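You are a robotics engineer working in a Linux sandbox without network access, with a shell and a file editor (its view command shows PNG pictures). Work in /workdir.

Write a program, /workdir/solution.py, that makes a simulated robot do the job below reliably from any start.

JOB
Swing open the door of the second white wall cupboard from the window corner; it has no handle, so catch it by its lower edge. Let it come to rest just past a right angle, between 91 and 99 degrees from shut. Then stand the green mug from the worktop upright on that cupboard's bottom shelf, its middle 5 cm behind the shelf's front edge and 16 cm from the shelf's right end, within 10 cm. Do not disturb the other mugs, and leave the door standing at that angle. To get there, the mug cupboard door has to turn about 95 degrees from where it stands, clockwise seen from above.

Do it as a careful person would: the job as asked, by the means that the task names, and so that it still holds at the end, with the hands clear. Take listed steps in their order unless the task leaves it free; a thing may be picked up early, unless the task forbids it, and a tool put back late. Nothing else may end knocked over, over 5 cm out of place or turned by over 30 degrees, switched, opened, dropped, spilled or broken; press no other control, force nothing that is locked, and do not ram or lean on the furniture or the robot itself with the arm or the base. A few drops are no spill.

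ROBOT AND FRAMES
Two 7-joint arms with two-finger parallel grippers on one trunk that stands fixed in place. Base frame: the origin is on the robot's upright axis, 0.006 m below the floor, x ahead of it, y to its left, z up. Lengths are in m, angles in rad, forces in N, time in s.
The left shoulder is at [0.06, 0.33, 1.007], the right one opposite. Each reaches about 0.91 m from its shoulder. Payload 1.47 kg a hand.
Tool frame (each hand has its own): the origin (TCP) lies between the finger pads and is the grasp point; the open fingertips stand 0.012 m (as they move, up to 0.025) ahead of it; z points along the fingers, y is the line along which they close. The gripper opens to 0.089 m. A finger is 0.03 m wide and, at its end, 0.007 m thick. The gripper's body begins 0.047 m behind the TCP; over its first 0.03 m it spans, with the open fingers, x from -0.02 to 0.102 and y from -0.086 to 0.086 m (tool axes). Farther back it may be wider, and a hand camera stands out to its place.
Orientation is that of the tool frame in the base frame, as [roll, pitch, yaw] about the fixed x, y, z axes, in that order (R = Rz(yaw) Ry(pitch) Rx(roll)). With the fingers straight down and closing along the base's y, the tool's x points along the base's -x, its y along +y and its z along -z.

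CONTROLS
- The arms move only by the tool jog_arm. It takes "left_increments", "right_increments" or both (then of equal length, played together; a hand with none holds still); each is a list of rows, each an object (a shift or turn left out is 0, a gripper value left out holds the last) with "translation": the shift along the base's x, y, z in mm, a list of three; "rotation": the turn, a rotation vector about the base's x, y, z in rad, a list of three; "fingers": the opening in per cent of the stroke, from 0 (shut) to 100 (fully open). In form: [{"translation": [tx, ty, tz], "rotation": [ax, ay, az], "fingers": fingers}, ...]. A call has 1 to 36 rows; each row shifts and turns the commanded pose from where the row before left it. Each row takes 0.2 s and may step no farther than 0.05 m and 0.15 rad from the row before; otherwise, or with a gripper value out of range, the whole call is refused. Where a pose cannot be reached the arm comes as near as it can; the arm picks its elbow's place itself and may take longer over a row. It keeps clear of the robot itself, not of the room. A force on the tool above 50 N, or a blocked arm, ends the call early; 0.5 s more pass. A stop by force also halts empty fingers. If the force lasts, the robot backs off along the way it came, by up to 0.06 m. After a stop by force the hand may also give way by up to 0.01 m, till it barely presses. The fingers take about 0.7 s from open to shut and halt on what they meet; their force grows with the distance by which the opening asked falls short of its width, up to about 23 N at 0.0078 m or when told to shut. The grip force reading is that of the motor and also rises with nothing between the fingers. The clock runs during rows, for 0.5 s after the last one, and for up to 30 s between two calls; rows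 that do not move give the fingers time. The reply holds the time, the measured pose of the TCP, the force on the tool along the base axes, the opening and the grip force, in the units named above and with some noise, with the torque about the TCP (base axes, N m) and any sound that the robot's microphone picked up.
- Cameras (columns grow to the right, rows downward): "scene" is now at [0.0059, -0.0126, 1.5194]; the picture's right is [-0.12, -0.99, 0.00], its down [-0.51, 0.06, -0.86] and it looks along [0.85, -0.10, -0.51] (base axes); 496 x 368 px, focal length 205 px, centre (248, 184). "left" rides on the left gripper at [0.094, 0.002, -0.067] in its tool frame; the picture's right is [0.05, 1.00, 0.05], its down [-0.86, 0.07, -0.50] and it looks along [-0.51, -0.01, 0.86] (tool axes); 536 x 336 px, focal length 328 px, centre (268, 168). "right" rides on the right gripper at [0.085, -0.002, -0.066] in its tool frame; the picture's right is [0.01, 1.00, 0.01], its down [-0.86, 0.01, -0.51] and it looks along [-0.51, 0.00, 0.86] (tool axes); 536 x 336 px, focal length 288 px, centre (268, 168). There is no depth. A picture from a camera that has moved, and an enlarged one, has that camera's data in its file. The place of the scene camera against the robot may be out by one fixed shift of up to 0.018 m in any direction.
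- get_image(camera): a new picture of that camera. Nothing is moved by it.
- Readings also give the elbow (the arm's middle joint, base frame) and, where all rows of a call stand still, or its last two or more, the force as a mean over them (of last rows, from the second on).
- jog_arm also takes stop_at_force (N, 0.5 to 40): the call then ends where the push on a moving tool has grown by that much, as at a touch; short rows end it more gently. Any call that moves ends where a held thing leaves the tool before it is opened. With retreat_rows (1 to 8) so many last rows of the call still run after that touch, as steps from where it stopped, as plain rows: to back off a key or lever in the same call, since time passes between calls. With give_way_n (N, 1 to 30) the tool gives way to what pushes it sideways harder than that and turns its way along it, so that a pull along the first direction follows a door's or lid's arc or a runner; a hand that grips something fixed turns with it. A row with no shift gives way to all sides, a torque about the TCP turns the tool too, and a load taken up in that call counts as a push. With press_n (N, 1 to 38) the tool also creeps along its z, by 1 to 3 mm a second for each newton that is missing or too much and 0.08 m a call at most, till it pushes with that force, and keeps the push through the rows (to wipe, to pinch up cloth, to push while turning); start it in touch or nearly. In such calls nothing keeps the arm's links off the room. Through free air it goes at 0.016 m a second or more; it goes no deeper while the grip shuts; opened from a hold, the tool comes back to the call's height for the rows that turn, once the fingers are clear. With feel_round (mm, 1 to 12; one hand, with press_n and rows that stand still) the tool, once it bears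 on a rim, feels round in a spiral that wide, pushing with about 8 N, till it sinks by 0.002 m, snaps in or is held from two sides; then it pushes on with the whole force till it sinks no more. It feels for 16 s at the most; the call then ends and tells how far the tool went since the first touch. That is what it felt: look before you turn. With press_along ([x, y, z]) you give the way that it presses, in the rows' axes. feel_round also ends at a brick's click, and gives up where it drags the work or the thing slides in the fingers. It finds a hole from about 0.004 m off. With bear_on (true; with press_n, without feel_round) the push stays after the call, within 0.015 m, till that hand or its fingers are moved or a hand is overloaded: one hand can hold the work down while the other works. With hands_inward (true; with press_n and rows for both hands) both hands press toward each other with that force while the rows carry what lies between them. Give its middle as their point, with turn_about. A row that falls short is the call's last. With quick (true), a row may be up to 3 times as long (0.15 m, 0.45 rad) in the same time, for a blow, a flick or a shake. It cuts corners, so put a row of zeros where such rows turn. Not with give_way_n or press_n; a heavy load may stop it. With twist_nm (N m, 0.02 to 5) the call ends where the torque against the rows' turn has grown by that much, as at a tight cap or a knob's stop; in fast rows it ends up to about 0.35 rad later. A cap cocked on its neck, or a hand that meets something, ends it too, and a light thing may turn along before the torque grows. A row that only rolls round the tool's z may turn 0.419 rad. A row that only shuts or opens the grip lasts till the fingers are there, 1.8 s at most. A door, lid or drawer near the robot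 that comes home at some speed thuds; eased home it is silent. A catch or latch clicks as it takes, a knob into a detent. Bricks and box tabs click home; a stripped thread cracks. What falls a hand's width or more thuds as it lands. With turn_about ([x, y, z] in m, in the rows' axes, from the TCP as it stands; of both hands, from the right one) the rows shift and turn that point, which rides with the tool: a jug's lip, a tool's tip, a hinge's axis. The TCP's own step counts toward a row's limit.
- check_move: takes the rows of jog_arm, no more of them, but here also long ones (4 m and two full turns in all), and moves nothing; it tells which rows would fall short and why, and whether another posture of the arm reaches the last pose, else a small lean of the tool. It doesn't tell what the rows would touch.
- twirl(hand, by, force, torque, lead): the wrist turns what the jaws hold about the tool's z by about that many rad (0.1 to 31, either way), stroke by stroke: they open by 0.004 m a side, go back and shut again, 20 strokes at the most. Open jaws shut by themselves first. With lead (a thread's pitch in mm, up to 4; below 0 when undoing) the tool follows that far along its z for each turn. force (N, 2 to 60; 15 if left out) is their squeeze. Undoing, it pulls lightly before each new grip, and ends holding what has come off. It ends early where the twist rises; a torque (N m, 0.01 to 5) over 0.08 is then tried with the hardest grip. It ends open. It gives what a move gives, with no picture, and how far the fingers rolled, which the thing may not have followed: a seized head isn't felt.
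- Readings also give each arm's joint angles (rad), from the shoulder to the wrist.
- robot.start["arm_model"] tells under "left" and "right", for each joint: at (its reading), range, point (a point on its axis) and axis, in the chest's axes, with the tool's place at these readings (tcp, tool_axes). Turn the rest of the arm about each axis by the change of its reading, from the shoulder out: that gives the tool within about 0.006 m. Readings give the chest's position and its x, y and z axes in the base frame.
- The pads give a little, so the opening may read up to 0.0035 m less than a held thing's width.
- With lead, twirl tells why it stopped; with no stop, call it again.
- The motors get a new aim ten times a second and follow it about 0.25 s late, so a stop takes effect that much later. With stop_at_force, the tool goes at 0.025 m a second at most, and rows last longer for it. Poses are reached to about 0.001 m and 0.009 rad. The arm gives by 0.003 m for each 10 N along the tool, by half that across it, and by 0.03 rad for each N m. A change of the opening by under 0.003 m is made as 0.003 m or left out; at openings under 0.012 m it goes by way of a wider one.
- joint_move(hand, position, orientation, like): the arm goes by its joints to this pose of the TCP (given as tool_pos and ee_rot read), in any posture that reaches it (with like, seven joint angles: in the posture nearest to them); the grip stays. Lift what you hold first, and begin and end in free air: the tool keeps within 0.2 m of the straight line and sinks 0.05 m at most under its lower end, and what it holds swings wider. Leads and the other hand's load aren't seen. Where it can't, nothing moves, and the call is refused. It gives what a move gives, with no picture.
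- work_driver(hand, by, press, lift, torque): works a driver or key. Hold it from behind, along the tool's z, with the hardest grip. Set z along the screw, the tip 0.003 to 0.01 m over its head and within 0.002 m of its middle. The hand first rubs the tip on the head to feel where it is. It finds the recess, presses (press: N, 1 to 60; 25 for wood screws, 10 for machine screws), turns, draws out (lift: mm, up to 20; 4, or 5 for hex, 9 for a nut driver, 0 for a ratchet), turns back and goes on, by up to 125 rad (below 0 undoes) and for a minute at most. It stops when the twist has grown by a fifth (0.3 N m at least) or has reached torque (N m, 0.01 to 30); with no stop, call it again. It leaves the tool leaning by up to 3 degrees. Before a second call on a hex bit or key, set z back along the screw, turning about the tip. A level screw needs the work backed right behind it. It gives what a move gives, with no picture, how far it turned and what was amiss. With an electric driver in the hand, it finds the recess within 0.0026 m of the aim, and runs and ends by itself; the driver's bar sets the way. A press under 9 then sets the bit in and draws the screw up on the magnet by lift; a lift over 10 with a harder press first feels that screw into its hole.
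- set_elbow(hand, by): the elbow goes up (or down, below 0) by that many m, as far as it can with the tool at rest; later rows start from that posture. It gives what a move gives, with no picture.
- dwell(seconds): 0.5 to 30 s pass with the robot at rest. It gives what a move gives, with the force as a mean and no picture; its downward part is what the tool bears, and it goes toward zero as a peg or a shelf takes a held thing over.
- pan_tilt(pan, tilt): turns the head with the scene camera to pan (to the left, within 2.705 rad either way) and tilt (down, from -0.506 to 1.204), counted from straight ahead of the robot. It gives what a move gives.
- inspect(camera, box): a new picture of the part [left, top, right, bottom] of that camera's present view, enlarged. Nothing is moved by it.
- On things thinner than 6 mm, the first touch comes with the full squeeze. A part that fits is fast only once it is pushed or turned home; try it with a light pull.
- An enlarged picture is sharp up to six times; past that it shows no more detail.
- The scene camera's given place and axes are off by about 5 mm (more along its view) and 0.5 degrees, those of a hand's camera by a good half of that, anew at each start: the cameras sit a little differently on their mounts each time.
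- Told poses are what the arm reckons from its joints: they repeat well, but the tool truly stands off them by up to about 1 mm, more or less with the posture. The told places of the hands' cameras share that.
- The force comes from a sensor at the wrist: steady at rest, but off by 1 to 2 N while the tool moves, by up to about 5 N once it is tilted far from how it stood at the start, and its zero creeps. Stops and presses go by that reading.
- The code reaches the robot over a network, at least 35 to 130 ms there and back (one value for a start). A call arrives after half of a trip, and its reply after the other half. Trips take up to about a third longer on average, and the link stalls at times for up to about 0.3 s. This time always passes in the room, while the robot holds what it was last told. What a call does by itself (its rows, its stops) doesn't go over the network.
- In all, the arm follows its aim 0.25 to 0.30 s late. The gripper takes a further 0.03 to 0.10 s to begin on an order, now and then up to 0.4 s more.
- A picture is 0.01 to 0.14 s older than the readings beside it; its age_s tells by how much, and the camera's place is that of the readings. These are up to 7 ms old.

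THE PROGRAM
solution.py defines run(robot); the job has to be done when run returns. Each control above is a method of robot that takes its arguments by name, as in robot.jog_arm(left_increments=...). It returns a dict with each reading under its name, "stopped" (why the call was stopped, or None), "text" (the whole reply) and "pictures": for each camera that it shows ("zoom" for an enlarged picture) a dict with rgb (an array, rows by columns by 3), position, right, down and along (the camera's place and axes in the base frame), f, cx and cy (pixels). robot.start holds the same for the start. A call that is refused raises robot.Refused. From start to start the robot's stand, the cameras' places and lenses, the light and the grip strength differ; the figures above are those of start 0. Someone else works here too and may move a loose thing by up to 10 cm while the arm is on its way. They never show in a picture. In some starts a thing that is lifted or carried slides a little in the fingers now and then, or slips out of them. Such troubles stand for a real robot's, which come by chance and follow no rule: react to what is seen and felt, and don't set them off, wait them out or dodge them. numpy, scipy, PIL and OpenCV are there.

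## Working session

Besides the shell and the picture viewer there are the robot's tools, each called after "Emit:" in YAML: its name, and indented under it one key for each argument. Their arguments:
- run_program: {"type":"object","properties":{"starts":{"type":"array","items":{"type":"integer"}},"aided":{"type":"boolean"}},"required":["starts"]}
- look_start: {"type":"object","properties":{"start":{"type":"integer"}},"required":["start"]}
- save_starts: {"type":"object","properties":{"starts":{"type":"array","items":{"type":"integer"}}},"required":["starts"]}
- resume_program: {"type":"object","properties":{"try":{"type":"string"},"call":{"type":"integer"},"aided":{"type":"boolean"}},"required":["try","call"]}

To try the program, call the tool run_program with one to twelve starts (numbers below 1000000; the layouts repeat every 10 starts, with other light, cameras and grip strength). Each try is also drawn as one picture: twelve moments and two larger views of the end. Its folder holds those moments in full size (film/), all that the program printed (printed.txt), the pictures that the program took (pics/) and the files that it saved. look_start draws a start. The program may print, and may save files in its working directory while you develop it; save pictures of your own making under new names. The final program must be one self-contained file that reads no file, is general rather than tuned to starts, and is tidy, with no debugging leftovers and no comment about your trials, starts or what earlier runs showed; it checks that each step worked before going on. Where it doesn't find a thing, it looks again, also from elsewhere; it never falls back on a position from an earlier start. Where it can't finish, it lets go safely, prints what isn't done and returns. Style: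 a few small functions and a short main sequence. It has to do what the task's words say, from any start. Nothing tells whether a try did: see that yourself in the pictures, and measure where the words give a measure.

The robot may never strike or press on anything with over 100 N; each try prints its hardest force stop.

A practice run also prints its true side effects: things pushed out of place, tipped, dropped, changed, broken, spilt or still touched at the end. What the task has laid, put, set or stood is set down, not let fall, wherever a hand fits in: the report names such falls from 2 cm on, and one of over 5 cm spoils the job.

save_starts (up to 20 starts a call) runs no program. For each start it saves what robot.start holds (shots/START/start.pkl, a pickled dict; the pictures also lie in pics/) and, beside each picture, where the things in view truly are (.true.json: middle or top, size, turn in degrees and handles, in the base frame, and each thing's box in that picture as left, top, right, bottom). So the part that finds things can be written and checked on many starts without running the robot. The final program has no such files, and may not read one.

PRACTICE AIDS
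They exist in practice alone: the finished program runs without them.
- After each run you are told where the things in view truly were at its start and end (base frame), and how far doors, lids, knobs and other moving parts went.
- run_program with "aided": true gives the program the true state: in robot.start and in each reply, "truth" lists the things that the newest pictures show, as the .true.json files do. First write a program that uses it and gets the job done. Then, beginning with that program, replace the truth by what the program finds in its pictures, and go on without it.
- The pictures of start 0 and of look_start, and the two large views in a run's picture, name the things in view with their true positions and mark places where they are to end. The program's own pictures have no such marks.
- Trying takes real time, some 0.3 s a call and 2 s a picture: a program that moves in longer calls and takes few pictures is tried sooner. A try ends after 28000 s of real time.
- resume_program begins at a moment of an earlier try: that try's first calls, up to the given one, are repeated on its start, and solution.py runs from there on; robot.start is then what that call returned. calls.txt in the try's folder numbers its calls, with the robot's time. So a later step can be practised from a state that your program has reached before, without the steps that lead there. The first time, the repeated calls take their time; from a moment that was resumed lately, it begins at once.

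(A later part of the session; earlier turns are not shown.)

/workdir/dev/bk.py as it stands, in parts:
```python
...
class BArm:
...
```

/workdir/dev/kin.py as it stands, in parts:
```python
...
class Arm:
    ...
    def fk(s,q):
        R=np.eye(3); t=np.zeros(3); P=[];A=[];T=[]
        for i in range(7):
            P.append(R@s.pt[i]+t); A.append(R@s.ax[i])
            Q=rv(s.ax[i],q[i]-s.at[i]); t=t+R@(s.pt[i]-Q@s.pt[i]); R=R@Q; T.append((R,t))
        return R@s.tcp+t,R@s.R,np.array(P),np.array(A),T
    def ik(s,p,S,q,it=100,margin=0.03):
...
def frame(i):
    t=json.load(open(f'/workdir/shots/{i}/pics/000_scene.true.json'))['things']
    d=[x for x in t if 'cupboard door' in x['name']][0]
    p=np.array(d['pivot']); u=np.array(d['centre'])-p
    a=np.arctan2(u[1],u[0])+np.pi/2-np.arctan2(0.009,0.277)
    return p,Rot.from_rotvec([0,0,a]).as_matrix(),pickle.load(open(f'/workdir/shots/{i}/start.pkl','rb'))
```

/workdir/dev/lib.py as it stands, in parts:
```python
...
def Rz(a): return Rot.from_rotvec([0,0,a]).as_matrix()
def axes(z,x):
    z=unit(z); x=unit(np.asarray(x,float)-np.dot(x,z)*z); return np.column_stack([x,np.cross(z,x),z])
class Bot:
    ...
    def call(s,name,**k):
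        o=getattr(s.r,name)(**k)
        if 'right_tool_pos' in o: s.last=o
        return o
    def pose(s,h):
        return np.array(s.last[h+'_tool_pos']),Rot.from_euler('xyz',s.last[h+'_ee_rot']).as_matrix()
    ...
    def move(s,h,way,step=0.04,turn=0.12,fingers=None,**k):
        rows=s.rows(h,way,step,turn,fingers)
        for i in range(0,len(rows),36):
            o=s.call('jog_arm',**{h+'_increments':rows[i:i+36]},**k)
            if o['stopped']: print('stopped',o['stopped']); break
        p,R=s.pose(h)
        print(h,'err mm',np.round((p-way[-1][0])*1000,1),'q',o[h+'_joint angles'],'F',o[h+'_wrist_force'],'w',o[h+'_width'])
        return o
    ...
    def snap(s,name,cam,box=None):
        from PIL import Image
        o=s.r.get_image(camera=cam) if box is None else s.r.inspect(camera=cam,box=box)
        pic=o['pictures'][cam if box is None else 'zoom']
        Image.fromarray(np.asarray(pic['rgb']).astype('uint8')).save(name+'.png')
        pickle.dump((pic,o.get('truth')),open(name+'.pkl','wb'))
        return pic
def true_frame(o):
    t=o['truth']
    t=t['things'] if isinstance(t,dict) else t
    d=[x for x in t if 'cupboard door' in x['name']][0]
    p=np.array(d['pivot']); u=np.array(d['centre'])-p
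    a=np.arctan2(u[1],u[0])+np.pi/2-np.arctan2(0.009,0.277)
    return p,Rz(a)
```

View /tmp/m.png

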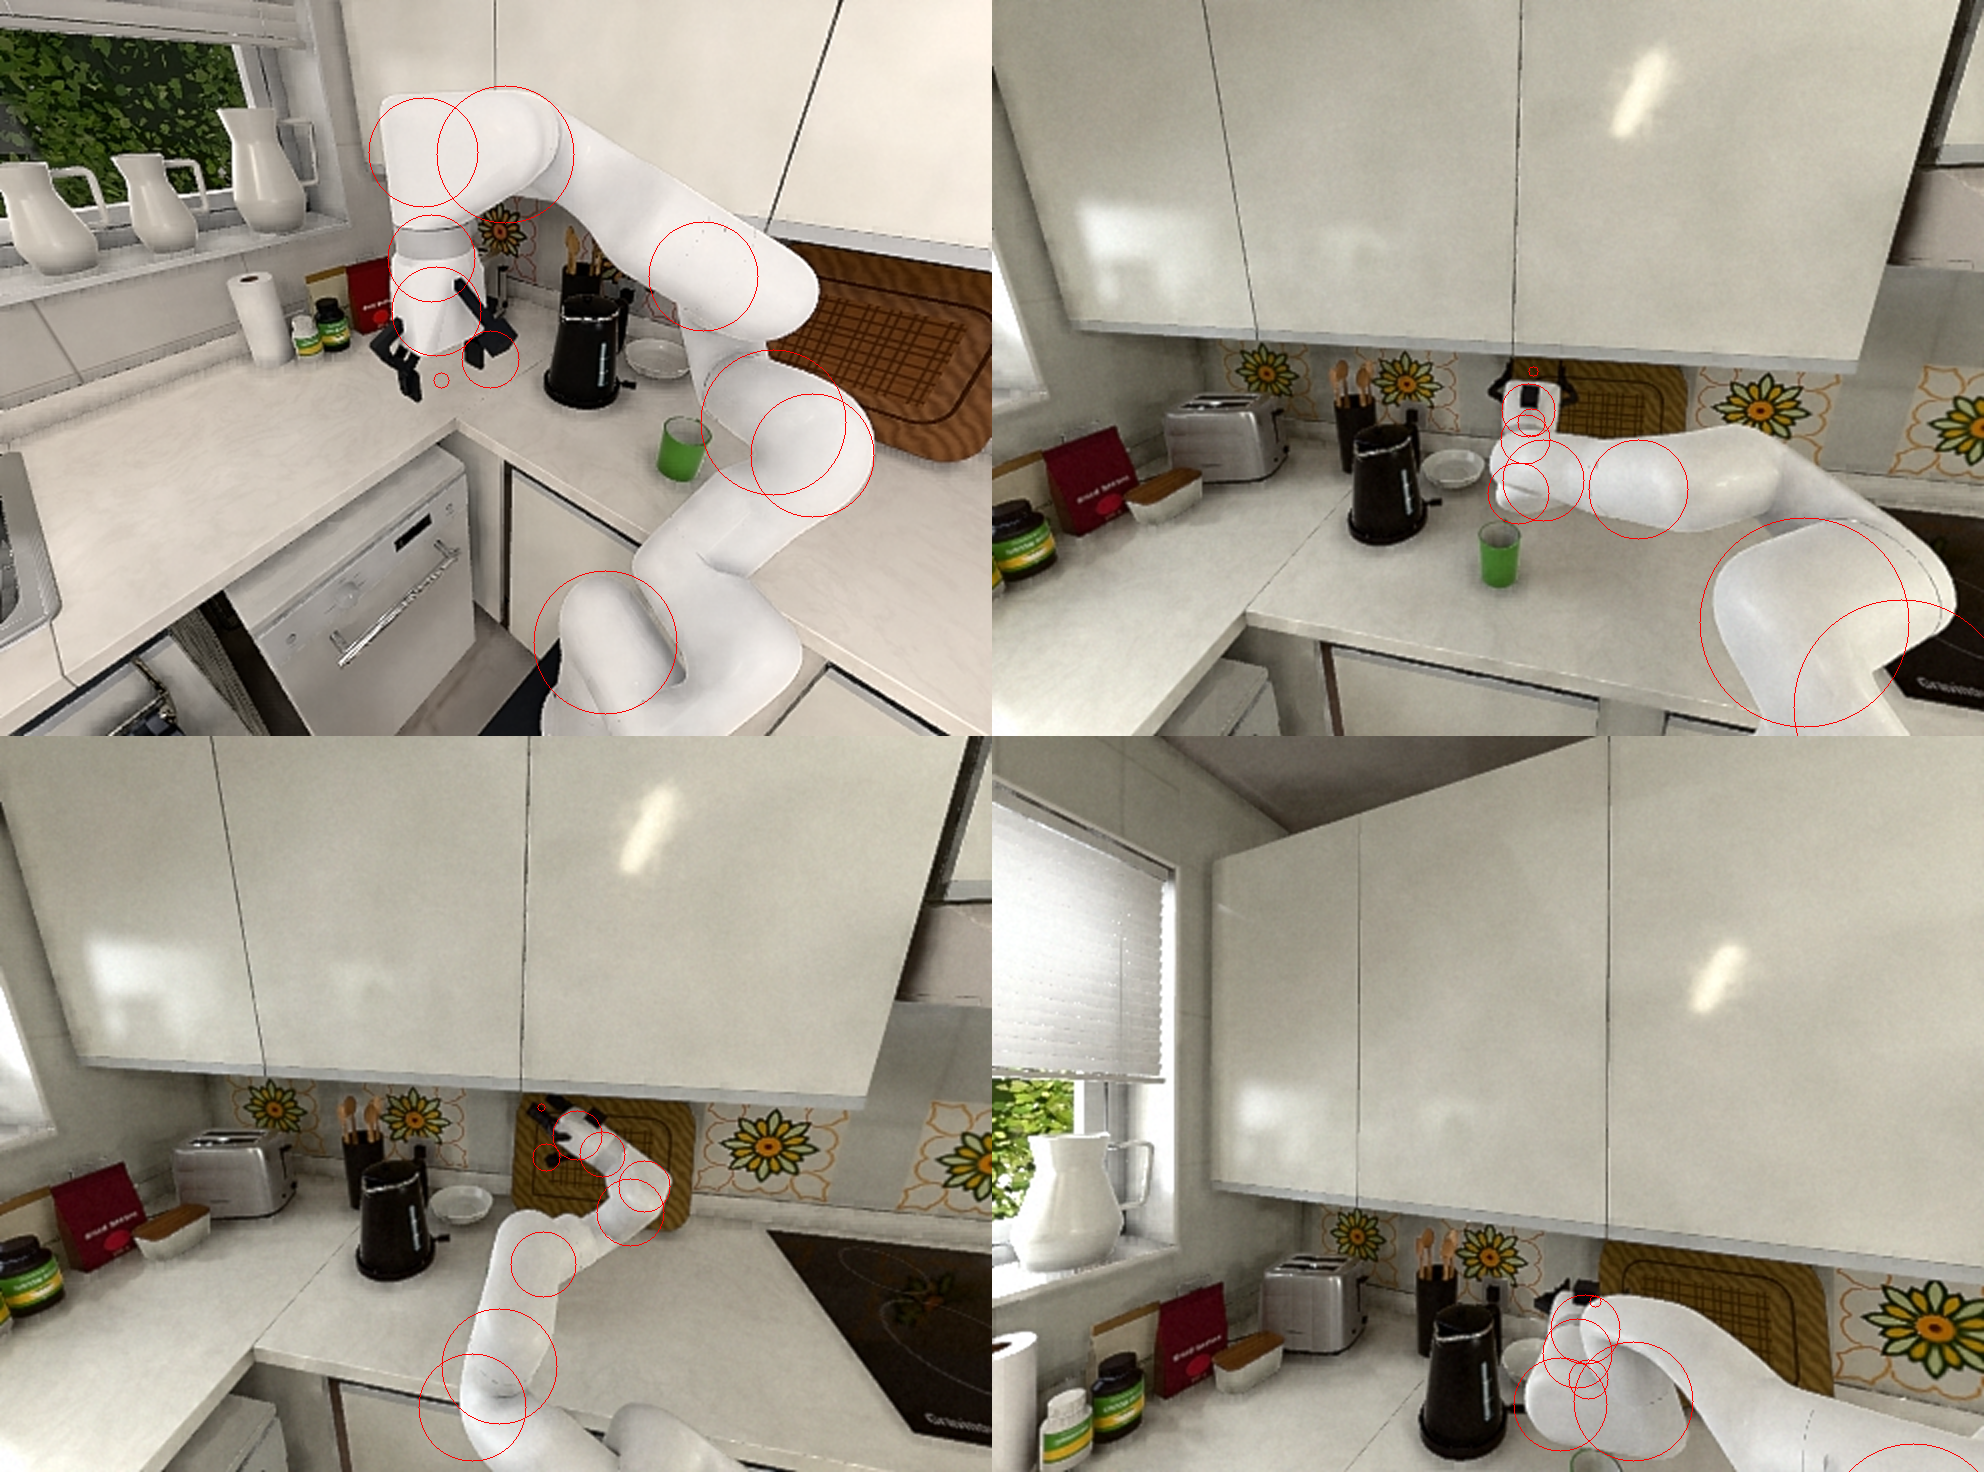

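```bash
cd /workdir && cat > dev/study.py <<'E'
import sys; sys.path.insert(0,'dev')
from kin import frame; from bk import *; from lib import axes,Rz
np.set_printoptions(precision=2,suppress=True,linewidth=170)
def balls(a,Q):
    P,A,R=a.fk(Q); t=lambda x,y,z:P[:,7]+R@np.array([x,y,z])
    f=P[:,4]-P[:,3]; f=A[:,4]*np.sign((f*A[:,4]).sum(1))[:,None]
    B=[((P[:,1]+P[:,2])/2,.075),(P[:,2],.06),(P[:,3],.08),((P[:,3]+P[:,4]-.2*f)/2,.06),(P[:,4]-.22*f,.05),(P[:,4]-.12*f,.055),(P[:,4],.08),(P[:,6],.05),(t(0,0,-.17),.045),(t(.085,0,-.07),.03),(t(0,0,-.11),.05)]
    return np.stack([b for b,r in B],1),np.array([r for b,r in B])
def box(p,lo,hi):
    d=np.maximum(np.array(lo)-p,p-np.array(hi)); return np.linalg.norm(np.maximum(d,0),axis=-1)+np.minimum(d.max(-1),0)
def clear(a,Q,O,F,th,mug=True,hand=True):
    C,r=balls(a,Q); c=(C-O)@F
    d=[box(c,[-.275,-3,-2],[1,1,-.425]),box(c,[-3,-.135,-2],[1,1,-.425]),box(c,[-.08,-.42,-.5],[1,1,-.19]),box(c,[.13,-3,-.5],[1,1,0])]
    if mug: d.append(box(c,[-.24,-.70,-.5],[.04,-.42,-.33]))
    e=[box(c,[0,-3,-.01],[1,1,1]),box(c@Rz(-th),[-.005,-.556,-.01],[.02,0,1])]
    for x in e: x[:,-1]+=0.05
    d+=e
    # robot: mast, own base
    d.append(np.linalg.norm(C[...,:2],axis=-1)-0.10)
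    s=box(C,a.pt[0]-[0,0,.5],a.pt[0])-0.07; s[:,:4]=1; d.append(s)
    return (np.min(d,0)-r).min(1)
def tool(yaw,pitch,up=False):
    y,p=np.radians([yaw,pitch]); return axes([np.cos(y)*np.cos(p),np.sin(y)*np.cos(p),np.sin(p)],[0,0,1 if up else -1])
def track(a,O,F,poses,ths,N=150,mug=True,seed=0):
    rng=np.random.default_rng(seed); Q=rng.uniform(a.lo*.85,a.hi*.85,(N,7))
    Q,e=a.ik(Q,O+F@poses[0][0],F@poses[0][1],30); Q=Q[e<1e-3]
    if not len(Q): return None
    cl=np.ones(len(Q)); jm=np.ones(len(Q)); Qs=[]
    for (p,R),th in zip(poses,ths):
        Q,e=a.ik(Q,O+F@p,F@R,4); Qs.append(Q)
        cl=np.minimum(cl,clear(a,Q,O,F,th,mug)); m=np.minimum(Q-a.lo,a.hi-Q); m[:,3]=np.minimum(m[:,3],Q[:,3]-0.5)
        jm=np.minimum(jm,np.where(e<2e-3,m.min(1),-1))
    sc=np.minimum(cl/0.1,jm); k=sc.argmax()
    return sc[k],cl[k],jm[k],Qs[0][k],Qs[-1][k]
if __name__=='__main__':
  for L in (0,6,1,5,8):
    O,F,st=frame(L); a=BArm(st,'right'); print('layout',L)
    for end in (50,95):
      res=[]
      for y0 in (30,60,90):
        for y1 in (30,60,90):
          for ph in (25,45):
            r=0.48; poses=[];ths=[]
            for t in np.linspace(0,1,14):
                th=np.radians(end*t); R=tool(y0+(y1-y0)*t,ph)
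                poses.append((Rz(-th)@[0.01,-r,0.0]-R@[-.015,0,.025],R)); ths.append(th)
            o=track(a,O,F,poses,ths,80)
            if o: res.append((o[0],y0,y1,ph,o))
      for x in sorted(res,key=lambda x:-x[0])[:6]: print(' ',end,x[1:4],np.array(x[4][:3]),x[4][3],x[4][4])
E
time python3 dev/study.py
```

```text
layout 0
  50 (60, 90, 25) [0.52 0.05 0.62] [-1.29  1.44  2.02  2.04  0.02 -0.46  1.7 ] [-0.85  1.28  2.07  2.39  0.06 -0.81  1.85]
  50 (30, 90, 25) [0.5  0.06 0.5 ] [ 2.05 -0.92 -1.46  1.95  0.09 -1.16  1.96] [ 2.2  -1.09 -1.16  2.39 -0.13 -0.82  2.19]
  50 (60, 90, 45) [0.42 0.04 0.56] [-1.44  1.11  1.74  1.85  2.17  0.76 -0.16] [-1.17  0.95  1.93  2.26  2.5   0.97 -0.34]
  50 (90, 90, 45) [0.42 0.04 0.55] [ 1.8  -1.14 -1.49  1.64  1.5   0.89  0.74] [ 1.95 -0.91 -1.21  2.27  2.51  1.   -0.3 ]
  50 (30, 90, 45) [0.42 0.04 0.42] [-1.35  1.21  1.78  1.97  2.64  1.05 -1.03] [-1.03  1.25  1.95  2.22  2.46  0.78 -0.59]
  50 (60, 60, 25) [0.39 0.05 0.39] [-1.35  1.25  1.81  2.   -0.45 -0.5   2.32] [-0.94  0.2   1.83  2.27  0.42 -1.25  2.57]
  95 (30, 30, 25) [-1. -0. -1.] [-0.18 -0.11  0.09  1.97 -3.02  0.73 -0.12] [ 1.03  1.29  0.96  0.12 -2.96  1.22 -1.7 ]
  95 (30, 30, 45) [-1.   -0.09 -1.  ] [ 1.23  0.33 -1.42  2.02 -2.91  1.27  0.18] [ 0.92  1.37 -1.02 -0.01 -1.25  1.07 -1.4 ]
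  95 (30, 60, 25) [-1.    0.06 -1.  ] [-0.18 -0.11  0.09  1.97 -3.02  0.73 -0.12] [ 0.67  1.09  1.01  0.53 -2.9   0.78 -1.36]
  95 (30, 60, 45) [-1.   -0.07 -1.  ] [ 1.23  0.33 -1.42  2.02 -2.91  1.27  0.18] [ 0.8   1.33 -0.78 -0.05 -1.74  0.68 -0.85]
  95 (30, 90, 25) [-1.    0.06 -1.  ] [-0.18 -0.11  0.09  1.97 -3.02  0.73 -0.12] [ 0.74  1.1   0.67  0.17 -3.05  0.08 -0.34]
  95 (30, 90, 45) [-1.   -0.04 -1.  ] [ 1.23  0.33 -1.42  2.02 -2.91  1.27  0.18] [ 0.91  1.21 -0.85  0.27 -2.54  0.62  0.29]
layout 6
  50 (60, 90, 25) [0.51 0.05 0.51] [ 0.02 -0.21 -0.58  2.11  2.3   1.03  0.74] [ 0.21 -0.66 -0.01  2.49  2.54  0.84  0.64]
  50 (30, 90, 25) [0.43 0.06 0.43] [ 1.57 -0.96 -1.31  2.2   0.07 -1.16  1.99] [ 1.77 -1.13 -1.01  2.62 -0.06 -0.85  2.22]
  50 (60, 90, 45) [0.42 0.04 0.53] [-1.85  1.22  1.85  2.02  2.09  0.71 -0.12] [-1.63  1.04  2.1   2.5   2.53  0.96 -0.34]
  50 (30, 90, 45) [0.42 0.04 0.42] [-1.81  1.19  1.84  2.17  2.64  1.05 -0.94] [-1.49  1.25  2.06  2.47  2.51  0.83 -0.53]
  50 (90, 90, 45) [0.42 0.04 0.48] [ 1.43 -1.41 -1.28  1.83  1.24  0.71  0.83] [ 1.61 -1.19 -1.08  2.48  2.51  0.87 -0.47]
  50 (30, 60, 25) [0.35 0.06 0.35] [-1.67  0.51  1.6   2.21  0.03 -1.14  2.54] [-1.88  0.3   2.6   2.52  0.46 -1.3   2.59]
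  95 (60, 90, 25) [0.44 0.05 0.44] [-1.73  1.46  2.    2.22 -0.12 -0.41  1.92] [ 0.18  1.03  1.18  1.16 -0.19 -0.73  2.32]
  95 (30, 90, 45) [0.1  0.04 0.1 ] [-1.81  1.19  1.84  2.17  2.64  1.05 -0.94] [ 0.01  0.96  1.16  1.19  2.59  0.93 -0.44]
  95 (90, 90, 25) [0.1  0.01 0.42] [-1.73  1.5   2.02  1.87  0.39  0.45  1.6 ] [ 0.14  1.33  1.8   1.2  -0.19 -0.67  1.64]
  95 (60, 90, 45) [0.09 0.04 0.09] [-1.85  1.22  1.85  2.02  2.09  0.71 -0.12] [ 0.07  0.86  0.98  1.21  2.69  0.98 -0.35]
  95 (60, 60, 25) [0.   0.04 0.  ] [-1.7   1.5   2.04  1.77 -3.05 -0.03 -1.47] [ 0.17  0.76  1.03  1.24 -2.77  1.08 -1.19]
  95 (90, 60, 25) [-0.35 -0.04  0.09] [-1.28  1.35  1.87  0.92 -2.87 -0.92 -1.42] [ 0.07  0.94  1.34  1.26 -2.96  1.14 -1.36]
layout 1
  50 (30, 90, 25) [0.39 0.06 0.39] [-0.66 -0.63 -0.65  2.32  2.65  0.65  0.13] [-0.17 -1.39 -0.3   2.76  2.06  0.37  0.87]
  50 (60, 90, 25) [0.39 0.05 0.39] [ 0.14 -1.38 -0.99  2.19  1.2   0.16  0.95] [-0.12 -1.4  -0.31  2.75  2.08  0.33  0.83]
  50 (90, 90, 45) [0.29 0.04 0.29] [ 0.36 -1.47 -1.28  1.93  1.05  0.88  1.15] [ 0.07 -1.41 -0.64  2.87  2.41  0.72  0.14]
  50 (60, 90, 45) [0.28 0.04 0.28] [ 0.18 -1.34 -1.21  2.16  1.74  0.65  0.33] [-0.03 -1.35 -0.59  2.88  2.4   0.8   0.24]
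  50 (90, 90, 25) [0.27 0.03 0.34] [ 0.2  -0.91 -1.48  1.79  1.16  1.21  1.32] [-0.65 -1.3  -0.15  2.82  2.02  0.78  1.16]
  50 (30, 60, 25) [0.23 0.05 0.23] [ 0.32 -1.71 -1.01  2.26 -2.83  0.46 -1.87] [ 0.29 -1.58 -0.42  2.86 -2.37  0.67 -1.45]
  95 (30, 60, 25) [0.23 0.05 0.23] [ 0.32 -1.71 -1.01  2.26 -2.83  0.46 -1.87] [ 0.37 -0.05 -0.19  1.99 -2.41  1.06 -0.76]
  95 (30, 30, 25) [0.23 0.05 0.23] [ 0.32 -1.71 -1.01  2.26 -2.83  0.46 -1.87] [ 0.14  0.28  0.24  1.66 -2.09  1.62 -1.19]
  95 (60, 90, 25) [0.21 0.04 0.21] [ 0.17 -1.42 -0.97  2.2   1.11  0.12  1.01] [ 2.01 -0.67 -1.65  2.04 -0.03 -1.08  2.42]
  95 (60, 60, 25) [0.21 0.05 0.21] [ 0.36 -1.38 -1.3   1.81 -2.29 -0.43 -2.04] [ 0.91 -0.06 -0.72  1.99 -2.43  1.08 -0.79]
  95 (60, 30, 25) [0.18 0.05 0.18] [ 0.36 -1.38 -1.3   1.81 -2.29 -0.43 -2.04] [ 0.31  0.27  0.04  1.66 -2.05  1.58 -1.18]
  95 (90, 90, 25) [0.18 0.03 0.18] [ 0.43 -1.65 -1.07  1.87  0.2   0.75  1.85] [ 2.01 -0.74 -1.59  2.04 -0.02 -1.08  2.33]
layout 5
  50 (60, 90, 25) [0.27 0.05 0.27] [ 0.19 -1.6  -0.8   2.44  1.2  -0.09  0.96] [-0.3  -1.47  0.1   2.84  2.33  0.41  1.02]
  50 (90, 90, 25) [0.25 0.03 0.25] [ 0.09 -1.22 -1.17  2.13  0.96  0.91  1.39] [-0.46 -1.5   0.16  2.87  2.26  0.53  1.2 ]
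  50 (30, 60, 25) [0.2  0.03 0.2 ] [ 0.23 -1.72 -0.94  2.52 -2.76  0.57 -1.79] [ 0.19 -1.45  0.01  2.88 -2.09  0.67 -1.23]
  50 (30, 30, 25) [0.19 0.03 0.19] [ 0.23 -1.72 -0.94  2.52 -2.76  0.57 -1.79] [-0.08 -1.12  0.55  2.71 -1.59  1.18 -1.28]
  50 (60, 60, 25) [0.17 0.05 0.17] [ 0.26 -1.52 -1.18  2.17 -2.19 -0.26 -2.17] [ 0.3  -1.45 -0.03  2.89 -2.09  0.76 -1.29]
  50 (90, 90, 45) [0.16 0.03 0.16] [ 0.27 -1.56 -1.18  2.24  1.12  0.75  1.08] [-0.02 -1.39 -0.21  2.99  2.81  0.83  0.18]
  95 (30, 60, 25) [0.2  0.03 0.2 ] [ 0.23 -1.72 -0.94  2.52 -2.76  0.57 -1.79] [-0.37  0.07  0.82  1.91 -2.32  1.21 -0.9 ]
  95 (30, 30, 25) [0.18 0.03 0.18] [ 0.23 -1.72 -0.94  2.52 -2.76  0.57 -1.79] [-1.86 -0.65  2.06  1.46 -1.53  1.28 -1.2 ]
  95 (60, 60, 25) [0.17 0.05 0.17] [ 0.26 -1.52 -1.18  2.17 -2.19 -0.26 -2.17] [ 0.27  0.05  0.16  1.9  -2.3   1.18 -0.88]
  95 (60, 30, 25) [0.14 0.04 0.14] [ 0.26 -1.52 -1.18  2.17 -2.19 -0.26 -2.17] [-0.18  0.64  1.07  1.52 -2.52  1.99 -1.48]
  95 (30, 90, 25) [0.08 0.03 0.08] [ 0.23 -1.72 -0.94  2.52 -2.76  0.57 -1.79] [ 0.51 -0.09 -0.29  1.99 -2.98  0.78 -0.2 ]
  95 (60, 90, 25) [0.06 0.01 0.06] [ 0.26 -1.52 -1.18  2.17 -2.19 -0.26 -2.17] [ 1.57 -0.33 -1.22  2.   -2.99  0.83 -0.5 ]
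layout 8
  50 (60, 90, 25) [0.44 0.05 0.44] [-0.62 -0.53 -0.58  2.31  2.14  0.92  0.77] [-0.56 -1.04  0.21  2.66  2.53  0.72  0.89]
  50 (60, 90, 45) [0.32 0.04 0.32] [ 0.51 -1.52 -1.08  2.22  2.12  0.45 -0.25] [ 0.71 -1.17 -0.77  2.71  2.74  0.91 -0.42]
  50 (90, 90, 45) [0.31 0.04 0.31] [ 0.55 -1.46 -1.18  2.1   1.27  0.67  0.87] [ 0.58 -1.08 -0.69  2.72  2.74  0.97 -0.29]
  50 (90, 90, 25) [0.28 0.03 0.4 ] [ 0.35 -1.15 -1.17  2.04  1.07  0.73  1.28] [-0.08 -1.   -0.1   2.6   2.65  0.51  0.45]
  50 (60, 60, 25) [0.27 0.05 0.27] [ 0.53 -1.5  -0.98  2.45  0.09 -0.38  1.85] [ 0.57 -0.49 -0.16  2.65  0.74 -1.35  2.4 ]
  50 (30, 90, 25) [0.26 0.06 0.26] [ 0.69 -1.09 -1.01  2.47  0.21 -1.18  1.85] [ 1.03 -1.15 -0.67  2.81  0.26 -0.93  2.16]
  95 (60, 60, 25) [0.27 0.05 0.27] [ 0.53 -1.5  -0.98  2.45  0.09 -0.38  1.85] [ 0.5   0.89 -0.19  0.83  1.06 -0.97  2.1 ]
  95 (60, 90, 25) [0.24 0.02 0.3 ] [-2.53  1.59  2.28  2.42  0.53 -0.41  1.4 ] [-0.48  0.77  1.12  1.52  0.02 -0.95  2.35]
  95 (90, 60, 25) [0.24 0.02 0.25] [-2.59  1.56  2.1   2.11  0.4   0.44  1.69] [-2.35 -1.03  2.16  0.9   1.57 -0.7   2.26]
  95 (30, 90, 25) [0.22 0.06 0.22] [-0.   -0.4  -0.89  2.49 -0.03 -1.11  2.83] [-0.11  0.55  0.41  1.53  0.07 -0.93  2.84]
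  95 (30, 30, 25) [0.17 0.03 0.17] [ 0.55 -1.59 -0.95  2.41 -2.89  0.8  -1.73] [ 0.66  0.8  -0.48  0.91 -1.71  1.32 -1.37]
  95 (30, 60, 25) [0.17 0.03 0.17] [ 0.55 -1.59 -0.95  2.41 -2.89  0.8  -1.73] [ 0.87  0.41 -0.73  1.47 -2.16  0.85 -0.78]
real	0m7.436s
user	0m7.602s
sys	0m0.036s
```

```bash
cd /workdir && cat > dev/e3.py <<'E'
np.set_printoptions(precision=3,suppress=True,linewidth=170)
def tool(yaw,pitch,up=False):
    y,p=np.radians([yaw,pitch]); return axes([np.cos(y)*np.cos(p),np.sin(y)*np.cos(p),np.sin(p)],[0,0,1 if up else -1])
def door(o):
    return [x['now'] for x in o['truth'] if 'cupboard door' in x['name']]
def run(robot):
    b=Bot(robot)
    O,F=true_frame(robot.start)
    W=lambda *p:O+F@np.array(p)
    a=BArm(robot.start,'right')
    b.call('pan_tilt',pan=-0.9,tilt=0.25)
    R=F@tool(60,28); tip=R@[-.015,0,.025]
    b.call('jog_arm',right_increments=[{'fingers':0}])
    Q,e=a.ik([0.36,-1.38,-1.3,1.81,-2.29,-0.43,-2.04],W(0.04,-0.48,0)-tip,R,20)
    Q,e=a.ik(Q,W(-0.1,-0.48,-0.05)-tip,R,20); print(Q,e)
    b.jm('right',W(-0.1,-0.48,-0.05)-tip,R,Q[0])
    b.snap('a_scene','scene')
    b.move('right',[(W(0.05,-0.48,-0.04)-tip,R),(W(0.05,-0.48,-0.02)-tip,R)])
    o=b.move('right',[(W(0.05,-0.48,0.02)-tip,R)],step=0.002,stop_at_force=4); print(o['text'])
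    p,_=b.pose('right'); t=F.T@(p+tip-O); print('touch',t)
    b.snap('b_right','right')
    z=t[2]-0.002
    b.move('right',[(W(0.05,-0.48,z)-tip,R)])
    b.move('right',[(W(0.025,-0.48,z)-tip,R)])
    for x in np.arange(0.02,-0.04,-0.004):
        o=b.move('right',[(W(x,-0.48,z)-tip,R)]); print(round(x,3),F.T@o['right_wrist_force'],door(o))
    b.snap('c_right','right')
    for th in (15,30,45,60,75,85,94):
        t0=np.radians(th)
        o=b.move('right',[(O+F@Rz(-t0)@[0.012,-0.48,z]-tip,R)],step=0.015); print(th,F.T@o['right_wrist_force'],door(o))
        o=b.call('dwell',seconds=1); print(door(o))
        b.snap(f'd{th}_scene','scene'); print(door(b.call('dwell',seconds=0.5)))
    b.snap('e_right','right')
    p,_=b.pose('right')
    b.move('right',[(p+F@[0,-0.03,0],R),(p+F@[0,-0.1,-0.1],R)])
    b.call('dwell',seconds=3)
    b.call('pan_tilt',pan=-1.2,tilt=0.1)
    b.snap('f_scene','scene')
    b.snap('f_zoom','scene',[124,130,372,314])
E
cat dev/lib.py dev/bk.py dev/e3.py > solution.py
```

```text
(no output)
```

Emit:
run_program:
  starts: [1]
  aided: true

```text
start 1: the program crashed; ended at 3 s after 3 calls; force stops 0; side effects: none; picture: runs/005_start1/film.png
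truly, at the start (base frame, m): mug cupboard door middle [0.386, -0.839, 1.784], turned to 0.0 degrees (shut 0.0, open 100.0); mug middle [0.105, -0.73, 0.95], turned -90.0 degrees
truly, at the end (base frame, m): mug cupboard door middle [0.386, -0.839, 1.784], turned to 0.0 degrees (shut 0.0, open 100.0); mug middle [0.105, -0.73, 0.95], turned -90.0 degrees
truly, parts that move: mug cupboard door turns from 0 (shut) to 100 (open) degrees: 0 at the start, 0 to 0 on the way, 0 at the end
[[ 0.115 -1.751 -1.24   2.333 -2.357 -0.208 -2.182]] [0.]
Traceback (most recent call last):
  File "solution.py", line 94, in run
    b.jm('right',W(-0.1,-0.48,-0.05)-tip,R,Q[0])
    ~~~~^^^^^^^^^^^^^^^^^^^^^^^^^^^^^^^^^^^^^^^^
  File "solution.py", line 38, in jm
    o=s.call('joint_move',hand=h,position=[float(x) for x in p],orientation=Rot.from_matrix(R).as_euler('xyz').tolist(),**k)
  File "solution.py", line 11, in call
    o=getattr(s.r,name)(**k)
Refused: it found no way there; nothing moved
```

```bash
cd /workdir && python3 - <<'E'
s=open('dev/study.py').read()
body=s[s.index('def balls'):s.index('def track')]
body+='''
def travel(b,h,a,goal,O,F,th,mug=True):
    q=np.array(b.last[h+'_joint angles']); rng=np.random.default_rng(0)
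    via=np.clip((q+goal)/2+rng.normal(size=(400,7))*np.linspace(0,1,400)[:,None],a.lo+.1,a.hi-.1)
    t=np.linspace(0,1,12)[None,:,None]
    path=np.concatenate([q+(via[:,None]-q)*t,(via[:,None]+(goal-via[:,None])*t)[:,1:]],1)
    Qs=path.reshape(-1,7); P,A,R=a.fk(Qs); tc=(P[:,7]-O)@F
    cl=np.minimum(clear(a,Qs,O,F,th,mug),np.min([box(tc,[0,-3,-.01],[1,1,1]),box(tc@Rz(-th),[-.005,-.556,-.01],[.02,0,1]),tc[:,2]+0.33],0)-0.03).reshape(400,-1)[:,1:-1].min(1)
    L=np.linalg.norm(np.diff(P[:,7].reshape(400,-1,3),axis=1),axis=2).sum(1)
    k=(np.minimum(cl,0.05)*40-L-0.2*np.linalg.norm(np.diff(path,axis=1),axis=2).sum(1)).argmax(); print('travel',k,cl[k],L[k])
    for u,v in ((q,via[k]),(via[k],goal)):
        n=int(np.ceil(np.abs(v-u).max()/0.9))
        for i in range(1,n+1):
            w=u+(v-u)*i/n; P,A,R=a.fk(w); print('want',w); b.jm(h,P[0,7],R[0],w)
'''
open('dev/pl.py','w').write(body)
s=open('dev/e3.py').read()
s=s.replace("b.jm('right',W(-0.1,-0.48,-0.05)-tip,R,Q[0])","travel(b,'right',a,Q[0],O,F,0)")
s=s.replace("[0.36,-1.38,-1.3,1.81,-2.29,-0.43,-2.04]","[0.53,-1.3,-0.98,2.2,0.09,-0.38,1.85]")
open('dev/e3.py','w').write(s)
E
cat dev/lib.py dev/bk.py dev/pl.py dev/e3.py > solution.py
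```

```text
(no output)
```

Emit:
run_program:
  starts: [1]
  aided: true

```text
start 1: the program crashed; ended at 9 s after 7 calls; force stops 0; side effects: none; picture: runs/006_start1/film.png
truly, at the start (base frame, m): mug cupboard door middle [0.386, -0.839, 1.784], turned to 0.0 degrees (shut 0.0, open 100.0); mug middle [0.105, -0.73, 0.95], turned -90.0 degrees
truly, at the end (base frame, m): mug cupboard door middle [0.386, -0.839, 1.784], turned to 0.0 degrees (shut 0.0, open 100.0); mug middle [0.105, -0.73, 0.95], turned -90.0 degrees; kettle lid middle [0.386, -0.824, 1.119], turned to -0.0 degrees (shut 0.0, open 82.0); kettle middle [0.379, -0.851, 1.018], turned -102.0 degrees; kettle switch middle [0.28, -0.855, 0.942], turned to 0.0 degrees (shut 0.0, open 14.0); kettle base middle [0.386, -0.82, 0.916], turned -102.0 degrees
truly, parts that move: mug cupboard door turns from 0 (shut) to 100 (open) degrees: 0 at the start, 0 to 0 on the way, 0 at the end; kettle lid turns from 0 (shut) to 82 (open) degrees: -0 at the start, -0 to -0 on the way, -0 at the end; kettle switch turns from 0 (shut) to 14 (open) degrees: 0 at the start, 0 to 0 on the way, 0 at the end
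[[ 0.02  -1.851 -1.08   2.754  0.013 -0.155  1.839]] [0.]
travel 101 0.056967087139918285 0.4846320739038328
want [ 0.896 -0.927 -0.588  1.873 -0.348  1.785 -1.932]
right jm None [0.873, -0.922, -0.586, 1.878, -0.335, 1.775, -1.943] [-0.0512, -0.507, 1.2191]
want [ 0.657 -1.124 -0.657  2.022 -0.313  1.524 -1.273]
right jm None [0.288, -0.894, -0.611, 2.033, -0.009, 1.464, -1.574] [-0.1252, -0.416, 1.224]
want [ 0.417 -1.32  -0.725  2.171 -0.279  1.262 -0.615]
right jm None [-0.347, -0.787, -0.567, 2.155, 0.494, 1.346, -1.285] [-0.1148, -0.297, 1.2448]
want [ 0.284 -1.497 -0.844  2.365 -0.182  0.79   0.203]
right jm None [-0.803, -0.656, -0.496, 2.269, 1.117, 1.367, -0.73] [-0.0571, -0.245, 1.2669]
want [ 0.152 -1.674 -0.962  2.56  -0.084  0.317  1.021]
Traceback (most recent call last):
  File "solution.py", line 128, in run
    travel(b,'right',a,Q[0],O,F,0)
    ~~~~~~^^^^^^^^^^^^^^^^^^^^^^^^
  File "solution.py", line 112, in travel
    w=u+(v-u)*i/n; P,A,R=a.fk(w); print('want',w); b.jm(h,P[0,7],R[0],w)
                                                   ~~~~^^^^^^^^^^^^^^^^^
  File "solution.py", line 38, in jm
    o=s.call('joint_move',hand=h,position=[float(x) for x in p],orientation=Rot.from_matrix(R).as_euler('xyz').tolist(),**k)
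  File "solution.py", line 11, in call
    o=getattr(s.r,name)(**k)
Refused: it found no way there; nothing moved
```

```bash
cd /workdir && cat > /tmp/t.py <<'E'
import sys; sys.path.insert(0,'dev')
from kin import frame; from bk import *
np.set_printoptions(precision=2,suppress=True,linewidth=170)
O,F,st=frame(0);a=BArm(st,'right')
def null(q):
    P,A,R=a.fk(q); J=np.concatenate([np.cross(A,P[:,7:]-P[:,:7]),0.3*A],2)[0].T
    return np.linalg.svd(J)[2][-1]
h=a.at
D=[(h,[0.896,-0.927,-0.588,1.873,-0.348,1.785,-1.932],[0.873,-0.922,-0.586,1.878,-0.335,1.775,-1.943]),
([0.873,-0.922,-0.586,1.878,-0.335,1.775,-1.943],[0.657,-1.124,-0.657,2.022,-0.313,1.524,-1.273],[0.288,-0.894,-0.611,2.033,-0.009,1.464,-1.574]),
([0.288,-0.894,-0.611,2.033,-0.009,1.464,-1.574],[0.417,-1.32,-0.725,2.171,-0.279,1.262,-0.615],[-0.347,-0.787,-0.567,2.155,0.494,1.346,-1.285]),
([-0.347,-0.787,-0.567,2.155,0.494,1.346,-1.285],[0.284,-1.497,-0.844,2.365,-0.182,0.79,0.203],[-0.803,-0.656,-0.496,2.269,1.117,1.367,-0.73]),
(h,h,[0.438,-0.609,0.063,2.396,-1.62,1.189,-1.335]),
([0.438,-0.609,0.063,2.396,-1.62,1.189,-1.335],h,[0.34, -0.382, -0.159, 2.206, -1.826, 0.93, -1.25]),
([0.438,-0.609,0.063,2.396,-1.62,1.189,-1.335],h,[0.096, -0.099, -0.209, 2.154, -2.656, 1.232, -0.55]),
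([0.096, -0.099, -0.209, 2.154, -2.656, 1.232, -0.55],h,[-2.618, -1.271, 1.388, 1.925, -2.899, 1.925, 1.855]),
([-2.618, -1.271, 1.388, 1.925, -2.899, 1.925, 1.855],h,[-3.037, -1.346, 1.459, 1.368, -2.656, 1.983, 2.042])]
for prev,like,q in D:
    q=np.array(q);n=null(q)
    P,A,R=a.fk(q); S,E,Wr=P[0,1],P[0,3],P[0,4]; u=(Wr-S)/np.linalg.norm(Wr-S); e=E-S-u*((E-S)@u); up=np.array([0,0,1])-u*u[2]; up/=np.linalg.norm(up)
    print(n,'prev %.2f like %.2f home %.2f mid %.2f zero %.2f'%(n@(q-prev),n@(q-like),n@(q-h),n@(q-(a.lo+a.hi)/2),n@q),'swivel',np.degrees(np.arctan2(np.cross(up,e)@u,up@e)).round(),E, a.fk(like)[0][0,3])
E
python3 /tmp/t.py
```

```text
[ 0.67 -0.34 -0.07 -0.04 -0.41  0.2   0.48] prev 0.12 like -0.03 home 0.12 mid 0.35 zero 0.43 swivel 72.0 [-0.05 -0.51  1.22] [-0.05 -0.51  1.22]
[ 0.63 -0.34 -0.17 -0.   -0.48  0.01  0.47] prev -0.36 like -0.61 home -0.17 mid -0.14 zero -0.15 swivel 61.0 [-0.12 -0.42  1.22] [-0.12 -0.51  1.17]
[ 0.65 -0.3  -0.28  0.05 -0.45 -0.25  0.39] prev -0.53 like -1.33 home -0.62 mid -0.66 zero -0.77 swivel 43.0 [-0.12 -0.3   1.25] [-0.18 -0.47  1.12]
[-0.7   0.24  0.39 -0.04  0.31  0.41 -0.17] prev 0.48 like 1.90 home 1.24 mid 0.91 zero 1.15 swivel 27.0 [-0.06 -0.25  1.27] [-0.21 -0.45  1.06]
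[ 0.75  0.03 -0.5   0.   -0.2   0.39 -0.02] prev -0.92 like -0.92 home -0.92 mid 0.81 zero 1.10 swivel -3.0 [-0.05 -0.38  1.28] [ 0.02 -0.49  1.26]
[-0.75  0.05  0.59 -0.02  0.12 -0.25  0.07] prev 0.00 like 1.02 home 1.02 mid -0.74 zero -0.95 swivel 5.0 [ 0.01 -0.36  1.3 ] [ 0.02 -0.49  1.26]
[ 0.72 -0.02 -0.69  0.01 -0.03  0.03 -0.05] prev -0.08 like -1.04 home -1.04 mid 0.35 zero 0.38 swivel 1.0 [ 0.08 -0.34  1.3 ] [ 0.02 -0.49  1.26]
[-0.12 -0.57 -0.24 -0.03  0.61 -0.13  0.47] prev 1.49 like 0.83 home 0.83 mid -0.37 zero -0.52 swivel -80.0 [ 0.33 -0.24  1.1 ] [ 0.02 -0.49  1.26]
[ 0.06  0.44  0.45  0.05 -0.66  0.2  -0.33] prev -0.27 like 0.30 home 0.30 mid 1.20 zero 1.43 swivel -86.0 [ 0.35 -0.35  1.08] [ 0.02 -0.49  1.26]
```

```bash
cd /workdir && cat > dev/e4.py <<'E'
np.set_printoptions(precision=2,suppress=True,linewidth=170)
def tool(yaw,pitch,up=False):
    y,p=np.radians([yaw,pitch]); return axes([np.cos(y)*np.cos(p),np.sin(y)*np.cos(p),np.sin(p)],[0,0,1 if up else -1])
def run(robot):
    b=Bot(robot); h='left'
    a=BArm(robot.start,h)
    def null(q):
        P,A,R=a.fk(q); J=np.concatenate([np.cross(A,P[:,7:]-P[:,:7]),0.3*A],2)[0].T
        n=np.linalg.svd(J)[2][-1]; return n*np.sign(n[0])
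    def slide(q,s):
        P,A,R=a.fk(q); n0=null(q)*np.sign(s)
        for i in range(int(abs(s)/0.05)):
            n=null(q); n*=np.sign(n@n0); n0=n; q=a.ik(q+0.05*n,P[0,7],R[0],2)[0][0]
        return q
    for s in (0.3,0.6,1.0,-0.6,-1.0,-1.5,-1.0,2.0):
        q=np.array(b.last[h+'_joint angles']); w=slide(q,s); P,A,R=a.fk(w); print('from',q,'want',w,P[0,3])
        try: b.jm(h,*b.pose(h),w)
        except robot.Refused as e: print(e)
    for by in (0.05,-0.05,-0.1,-0.1,0.1):
        o=b.call('set_elbow',hand=h,by=by); print(by,o[h+'_joint angles'],o[h+'_elbow'],o['text'][-200:].split('\n')[-1])
        p,R=b.pose(h)
        o=b.move(h,[(p+[0,0,0.05],R),(p,R)]); print(o[h+'_elbow'])
    print(robot.check_move(left_increments=[{'translation':[100,0,0]},{'translation':[800,0,0]}]))
E
cat dev/lib.py dev/bk.py dev/pl.py dev/e4.py > solution.py
```

```text
(no output)
```

Emit:
run_program:
  starts: [1]
  aided: true

```text
start 1: the program ran to its end; ended at 27 s after 19 calls; force stops 0; side effects: none; picture: runs/007_start1/film.png
truly, at the start (base frame, m): mug cupboard door middle [0.386, -0.839, 1.784], turned to 0.0 degrees (shut 0.0, open 100.0); mug middle [0.105, -0.73, 0.95], turned -90.0 degrees
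truly, at the end (base frame, m): mug cupboard door middle [0.386, -0.839, 1.784], turned to 0.0 degrees (shut 0.0, open 100.0); mug middle [0.105, -0.73, 0.95], turned -90.0 degrees
truly, parts that move: mug cupboard door turns from 0 (shut) to 100 (open) degrees: 0 at the start, 0 to 0 on the way, 0 at the end

left jm None [0.374, -0.552, -0.197, 1.751, -0.117, 1.936, -2.978] [-0.039, 0.3798, 1.2829]
from [ 0.37 -0.55 -0.2   1.75 -0.12  1.94 -2.98] want [ 0.04 -0.53 -0.01  1.75 -0.01  1.92 -3.05] [-0.04  0.33  1.29]
left jm None [0.185, -0.539, -0.096, 1.754, -0.061, 1.927, -3.06] [-0.043, 0.3539, 1.2851]
from [ 0.18 -0.54 -0.1   1.75 -0.06  1.93 -3.06] want [ 1.69 -0.97 -0.56  1.67 -0.61  2.27 -2.21] [0.11 0.54 1.21]
left jm None [1.649, -0.953, -0.564, 1.677, -0.59, 2.246, -2.239] [0.1049, 0.5399, 1.2131]
0.05 [1.077, -0.707, -0.503, 1.728, -0.358, 2.033, -2.625] [0.009, 0.479, 1.26] head pan, tilt: [-0.93, 0.562]
left err mm [-0.5  0.3  0.4] q [1.072, -0.707, -0.499, 1.73, -0.356, 2.033, -2.625] F [-0.1, -0.3, -0.2] w 0.0887
[0.0079, 0.4781, 1.2602]
-0.05 [1.646, -0.951, -0.564, 1.677, -0.59, 2.244, -2.244] [0.1041, 0.5399, 1.213] head pan, tilt: [-0.93, 0.562]
left err mm [-0.5 -0.9 -0.3] q [1.648, -0.951, -0.564, 1.681, -0.59, 2.244, -2.241] F [-0.1, -0.3, -0.7] w 0.0887
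[0.1041, 0.5399, 1.213]
-0.1 [2.485, -1.288, -0.274, 1.538, -0.805, 2.775, -1.504] [0.2801, 0.4821, 1.138] head pan, tilt: [-0.93, 0.562]
left err mm [-1.1 -1.  -0.2] q [2.426, -1.272, -0.307, 1.555, -0.803, 2.731, -1.567] F [0.1, 0.0, -0.4] w 0.0887
[0.271, 0.492, 1.1411]
-0.1 [2.532, -1.297, -0.251, 1.527, -0.798, 2.805, -1.449] [0.2871, 0.473, 1.135] head pan, tilt: [-0.93, 0.562]
left err mm [-0.3  0.1 -0.2] q [2.416, -1.271, -0.311, 1.559, -0.801, 2.726, -1.576] F [-0.2, -0.2, -0.3] w 0.0887
[0.269, 0.494, 1.1409]
0.1 [1.389, -0.827, -0.564, 1.702, -0.483, 2.135, -2.428] [0.054, 0.5172, 1.2381] head pan, tilt: [-0.93, 0.562]
left err mm [ 0.   0.4 -0.3] q [1.379, -0.824, -0.562, 1.705, -0.48, 2.129, -2.435] F [-0.5, 0.0, -0.1] w 0.0887
[0.0519, 0.5169, 1.2391]
{'stopped': None, 'text': 'left hand would fall short: row 2 (row 2: the arm is stretched; short by 0.644 m and 0.0 rad; no clear posture reaches the last pose from here)', 'left hand would fall short': 'row 2 (row 2: the arm is stretched; short by 0.644 m and 0.0 rad; no clear posture reaches the last pose from here)', 'truth': [{'name': 'mug cupboard door', 'centre': [0.386, -0.839, 1.784], 'handles': [[0.228, -0.831, 1.325]], 'moves': 'turns', 'axis': [0.0, 0.0, -1.0], 'pivot': [0.663, -0.83, 1.329], 'now': 0.0, 'shut_open': [0.0, 100.0]}, {'name': 'mug', 'centre': [0.105, -0.73, 0.95], 'size': [0.117, 0.078, 0.092], 'yaw': -90.0, 'tilt': 0, 'foot_top_z': [0.904, 0.996], 'handles': [[0.106, -0.782, 0.957]]}], 'pictures': {}}
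```

```bash
cd /workdir; cat $(ls -d runs/* | tail -1)/printed.txt
```

```text
from [ 1.56 -0.92 -0.57  1.69 -0.56  2.2  -2.3 ] want [ 1.73 -1.   -0.55  1.67 -0.63  2.29 -2.18] [0.12 0.54 1.2 ]
left jm None [1.688, -0.976, -0.559, 1.674, -0.609, 2.265, -2.21] [0.1131, 0.543, 1.208]
from [ 1.69 -0.98 -0.56  1.67 -0.61  2.27 -2.21] want [ 2.04 -1.14 -0.47  1.62 -0.74  2.47 -1.93] [0.19 0.54 1.17]
left jm None [1.993, -1.121, -0.489, 1.632, -0.719, 2.443, -1.967] [0.1819, 0.5422, 1.176]
from [ 1.99 -1.12 -0.49  1.63 -0.72  2.44 -1.97] want [ 2.59 -1.31 -0.22  1.51 -0.8   2.84 -1.38] [0.3  0.46 1.13]
left jm None [2.548, -1.3, -0.237, 1.522, -0.803, 2.817, -1.433] [0.29, 0.47, 1.1339]
from [ 2.55 -1.3  -0.24  1.52 -0.8   2.82 -1.43] want [ 2.23 -1.21 -0.4   1.59 -0.78  2.6  -1.76] [0.23 0.52 1.15]
left jm None [2.18, -1.194, -0.422, 1.599, -0.771, 2.566, -1.808] [0.223, 0.527, 1.16]
from [ 2.18 -1.19 -0.42  1.6  -0.77  2.57 -1.81] want [ 1.54 -0.9  -0.57  1.69 -0.55  2.19 -2.32] [0.08 0.53 1.22]
left jm None [1.501, -0.88, -0.569, 1.693, -0.531, 2.18, -2.349] [0.075, 0.5291, 1.2281]
from [ 1.5  -0.88 -0.57  1.69 -0.53  2.18 -2.35] want [ 0.36 -0.55 -0.19  1.75 -0.11  1.94 -2.98] [-0.04  0.38  1.28]
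left jm None [0.374, -0.552, -0.197, 1.751, -0.117, 1.936, -2.978] [-0.039, 0.3798, 1.2829]
from [ 0.37 -0.55 -0.2   1.75 -0.12  1.94 -2.98] want [ 0.04 -0.53 -0.01  1.75 -0.01  1.92 -3.05] [-0.04  0.33  1.29]
left jm None [0.185, -0.539, -0.096, 1.754, -0.061, 1.927, -3.06] [-0.043, 0.3539, 1.2851]
from [ 0.18 -0.54 -0.1   1.75 -0.06  1.93 -3.06] want [ 1.69 -0.97 -0.56  1.67 -0.61  2.27 -2.21] [0.11 0.54 1.21]
left jm None [1.649, -0.953, -0.564, 1.677, -0.59, 2.246, -2.239] [0.1049, 0.5399, 1.2131]
0.05 [1.077, -0.707, -0.503, 1.728, -0.358, 2.033, -2.625] [0.009, 0.479, 1.26] head pan, tilt: [-0.93, 0.562]
left err mm [-0.5  0.3  0.4] q [1.072, -0.707, -0.499, 1.73, -0.356, 2.033, -2.625] F [-0.1, -0.3, -0.2] w 0.0887
[0.0079, 0.4781, 1.2602]
-0.05 [1.646, -0.951, -0.564, 1.677, -0.59, 2.244, -2.244] [0.1041, 0.5399, 1.213] head pan, tilt: [-0.93, 0.562]
left err mm [-0.5 -0.9 -0.3] q [1.648, -0.951, -0.564, 1.681, -0.59, 2.244, -2.241] F [-0.1, -0.3, -0.7] w 0.0887
[0.1041, 0.5399, 1.213]
-0.1 [2.485, -1.288, -0.274, 1.538, -0.805, 2.775, -1.504] [0.2801, 0.4821, 1.138] head pan, tilt: [-0.93, 0.562]
left err mm [-1.1 -1.  -0.2] q [2.426, -1.272, -0.307, 1.555, -0.803, 2.731, -1.567] F [0.1, 0.0, -0.4] w 0.0887
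[0.271, 0.492, 1.1411]
-0.1 [2.532, -1.297, -0.251, 1.527, -0.798, 2.805, -1.449] [0.2871, 0.473, 1.135] head pan, tilt: [-0.93, 0.562]
left err mm [-0.3  0.1 -0.2] q [2.416, -1.271, -0.311, 1.559, -0.801, 2.726, -1.576] F [-0.2, -0.2, -0.3] w 0.0887
[0.269, 0.494, 1.1409]
0.1 [1.389, -0.827, -0.564, 1.702, -0.483, 2.135, -2.428] [0.054, 0.5172, 1.2381] head pan, tilt: [-0.93, 0.562]
left err mm [ 0.   0.4 -0.3] q [1.379, -0.824, -0.562, 1.705, -0.48, 2.129, -2.435] F [-0.5, 0.0, -0.1] w 0.0887
[0.0519, 0.5169, 1.2391]
{'stopped': None, 'text': 'left hand would fall short: row 2 (row 2: the arm is stretched; short by 0.644 m and 0.0 rad; no clear posture reaches the last pose from here)', 'left hand would fall short': 'row 2 (row 2: the arm is stretched; short by 0.644 m and 0.0 rad; no clear posture reaches the last pose from here)', 'truth': [{'name': 'mug cupboard door', 'centre': [0.386, -0.839, 1.784], 'handles': [[0.228, -0.831, 1.325]], 'moves': 'turns', 'axis': [0.0, 0.0, -1.0], 'pivot': [0.663, -0.83, 1.329], 'now': 0.0, 'shut_open': [0.0, 100.0]}, {'name': 'mug', 'centre': [0.105, -0.73, 0.95], 'size': [0.117, 0.078, 0.092], 'yaw': -90.0, 'tilt': 0, 'foot_top_z': [0.904, 0.996], 'handles': [[0.106, -0.782, 0.957]]}], 'pictures': {}}
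```

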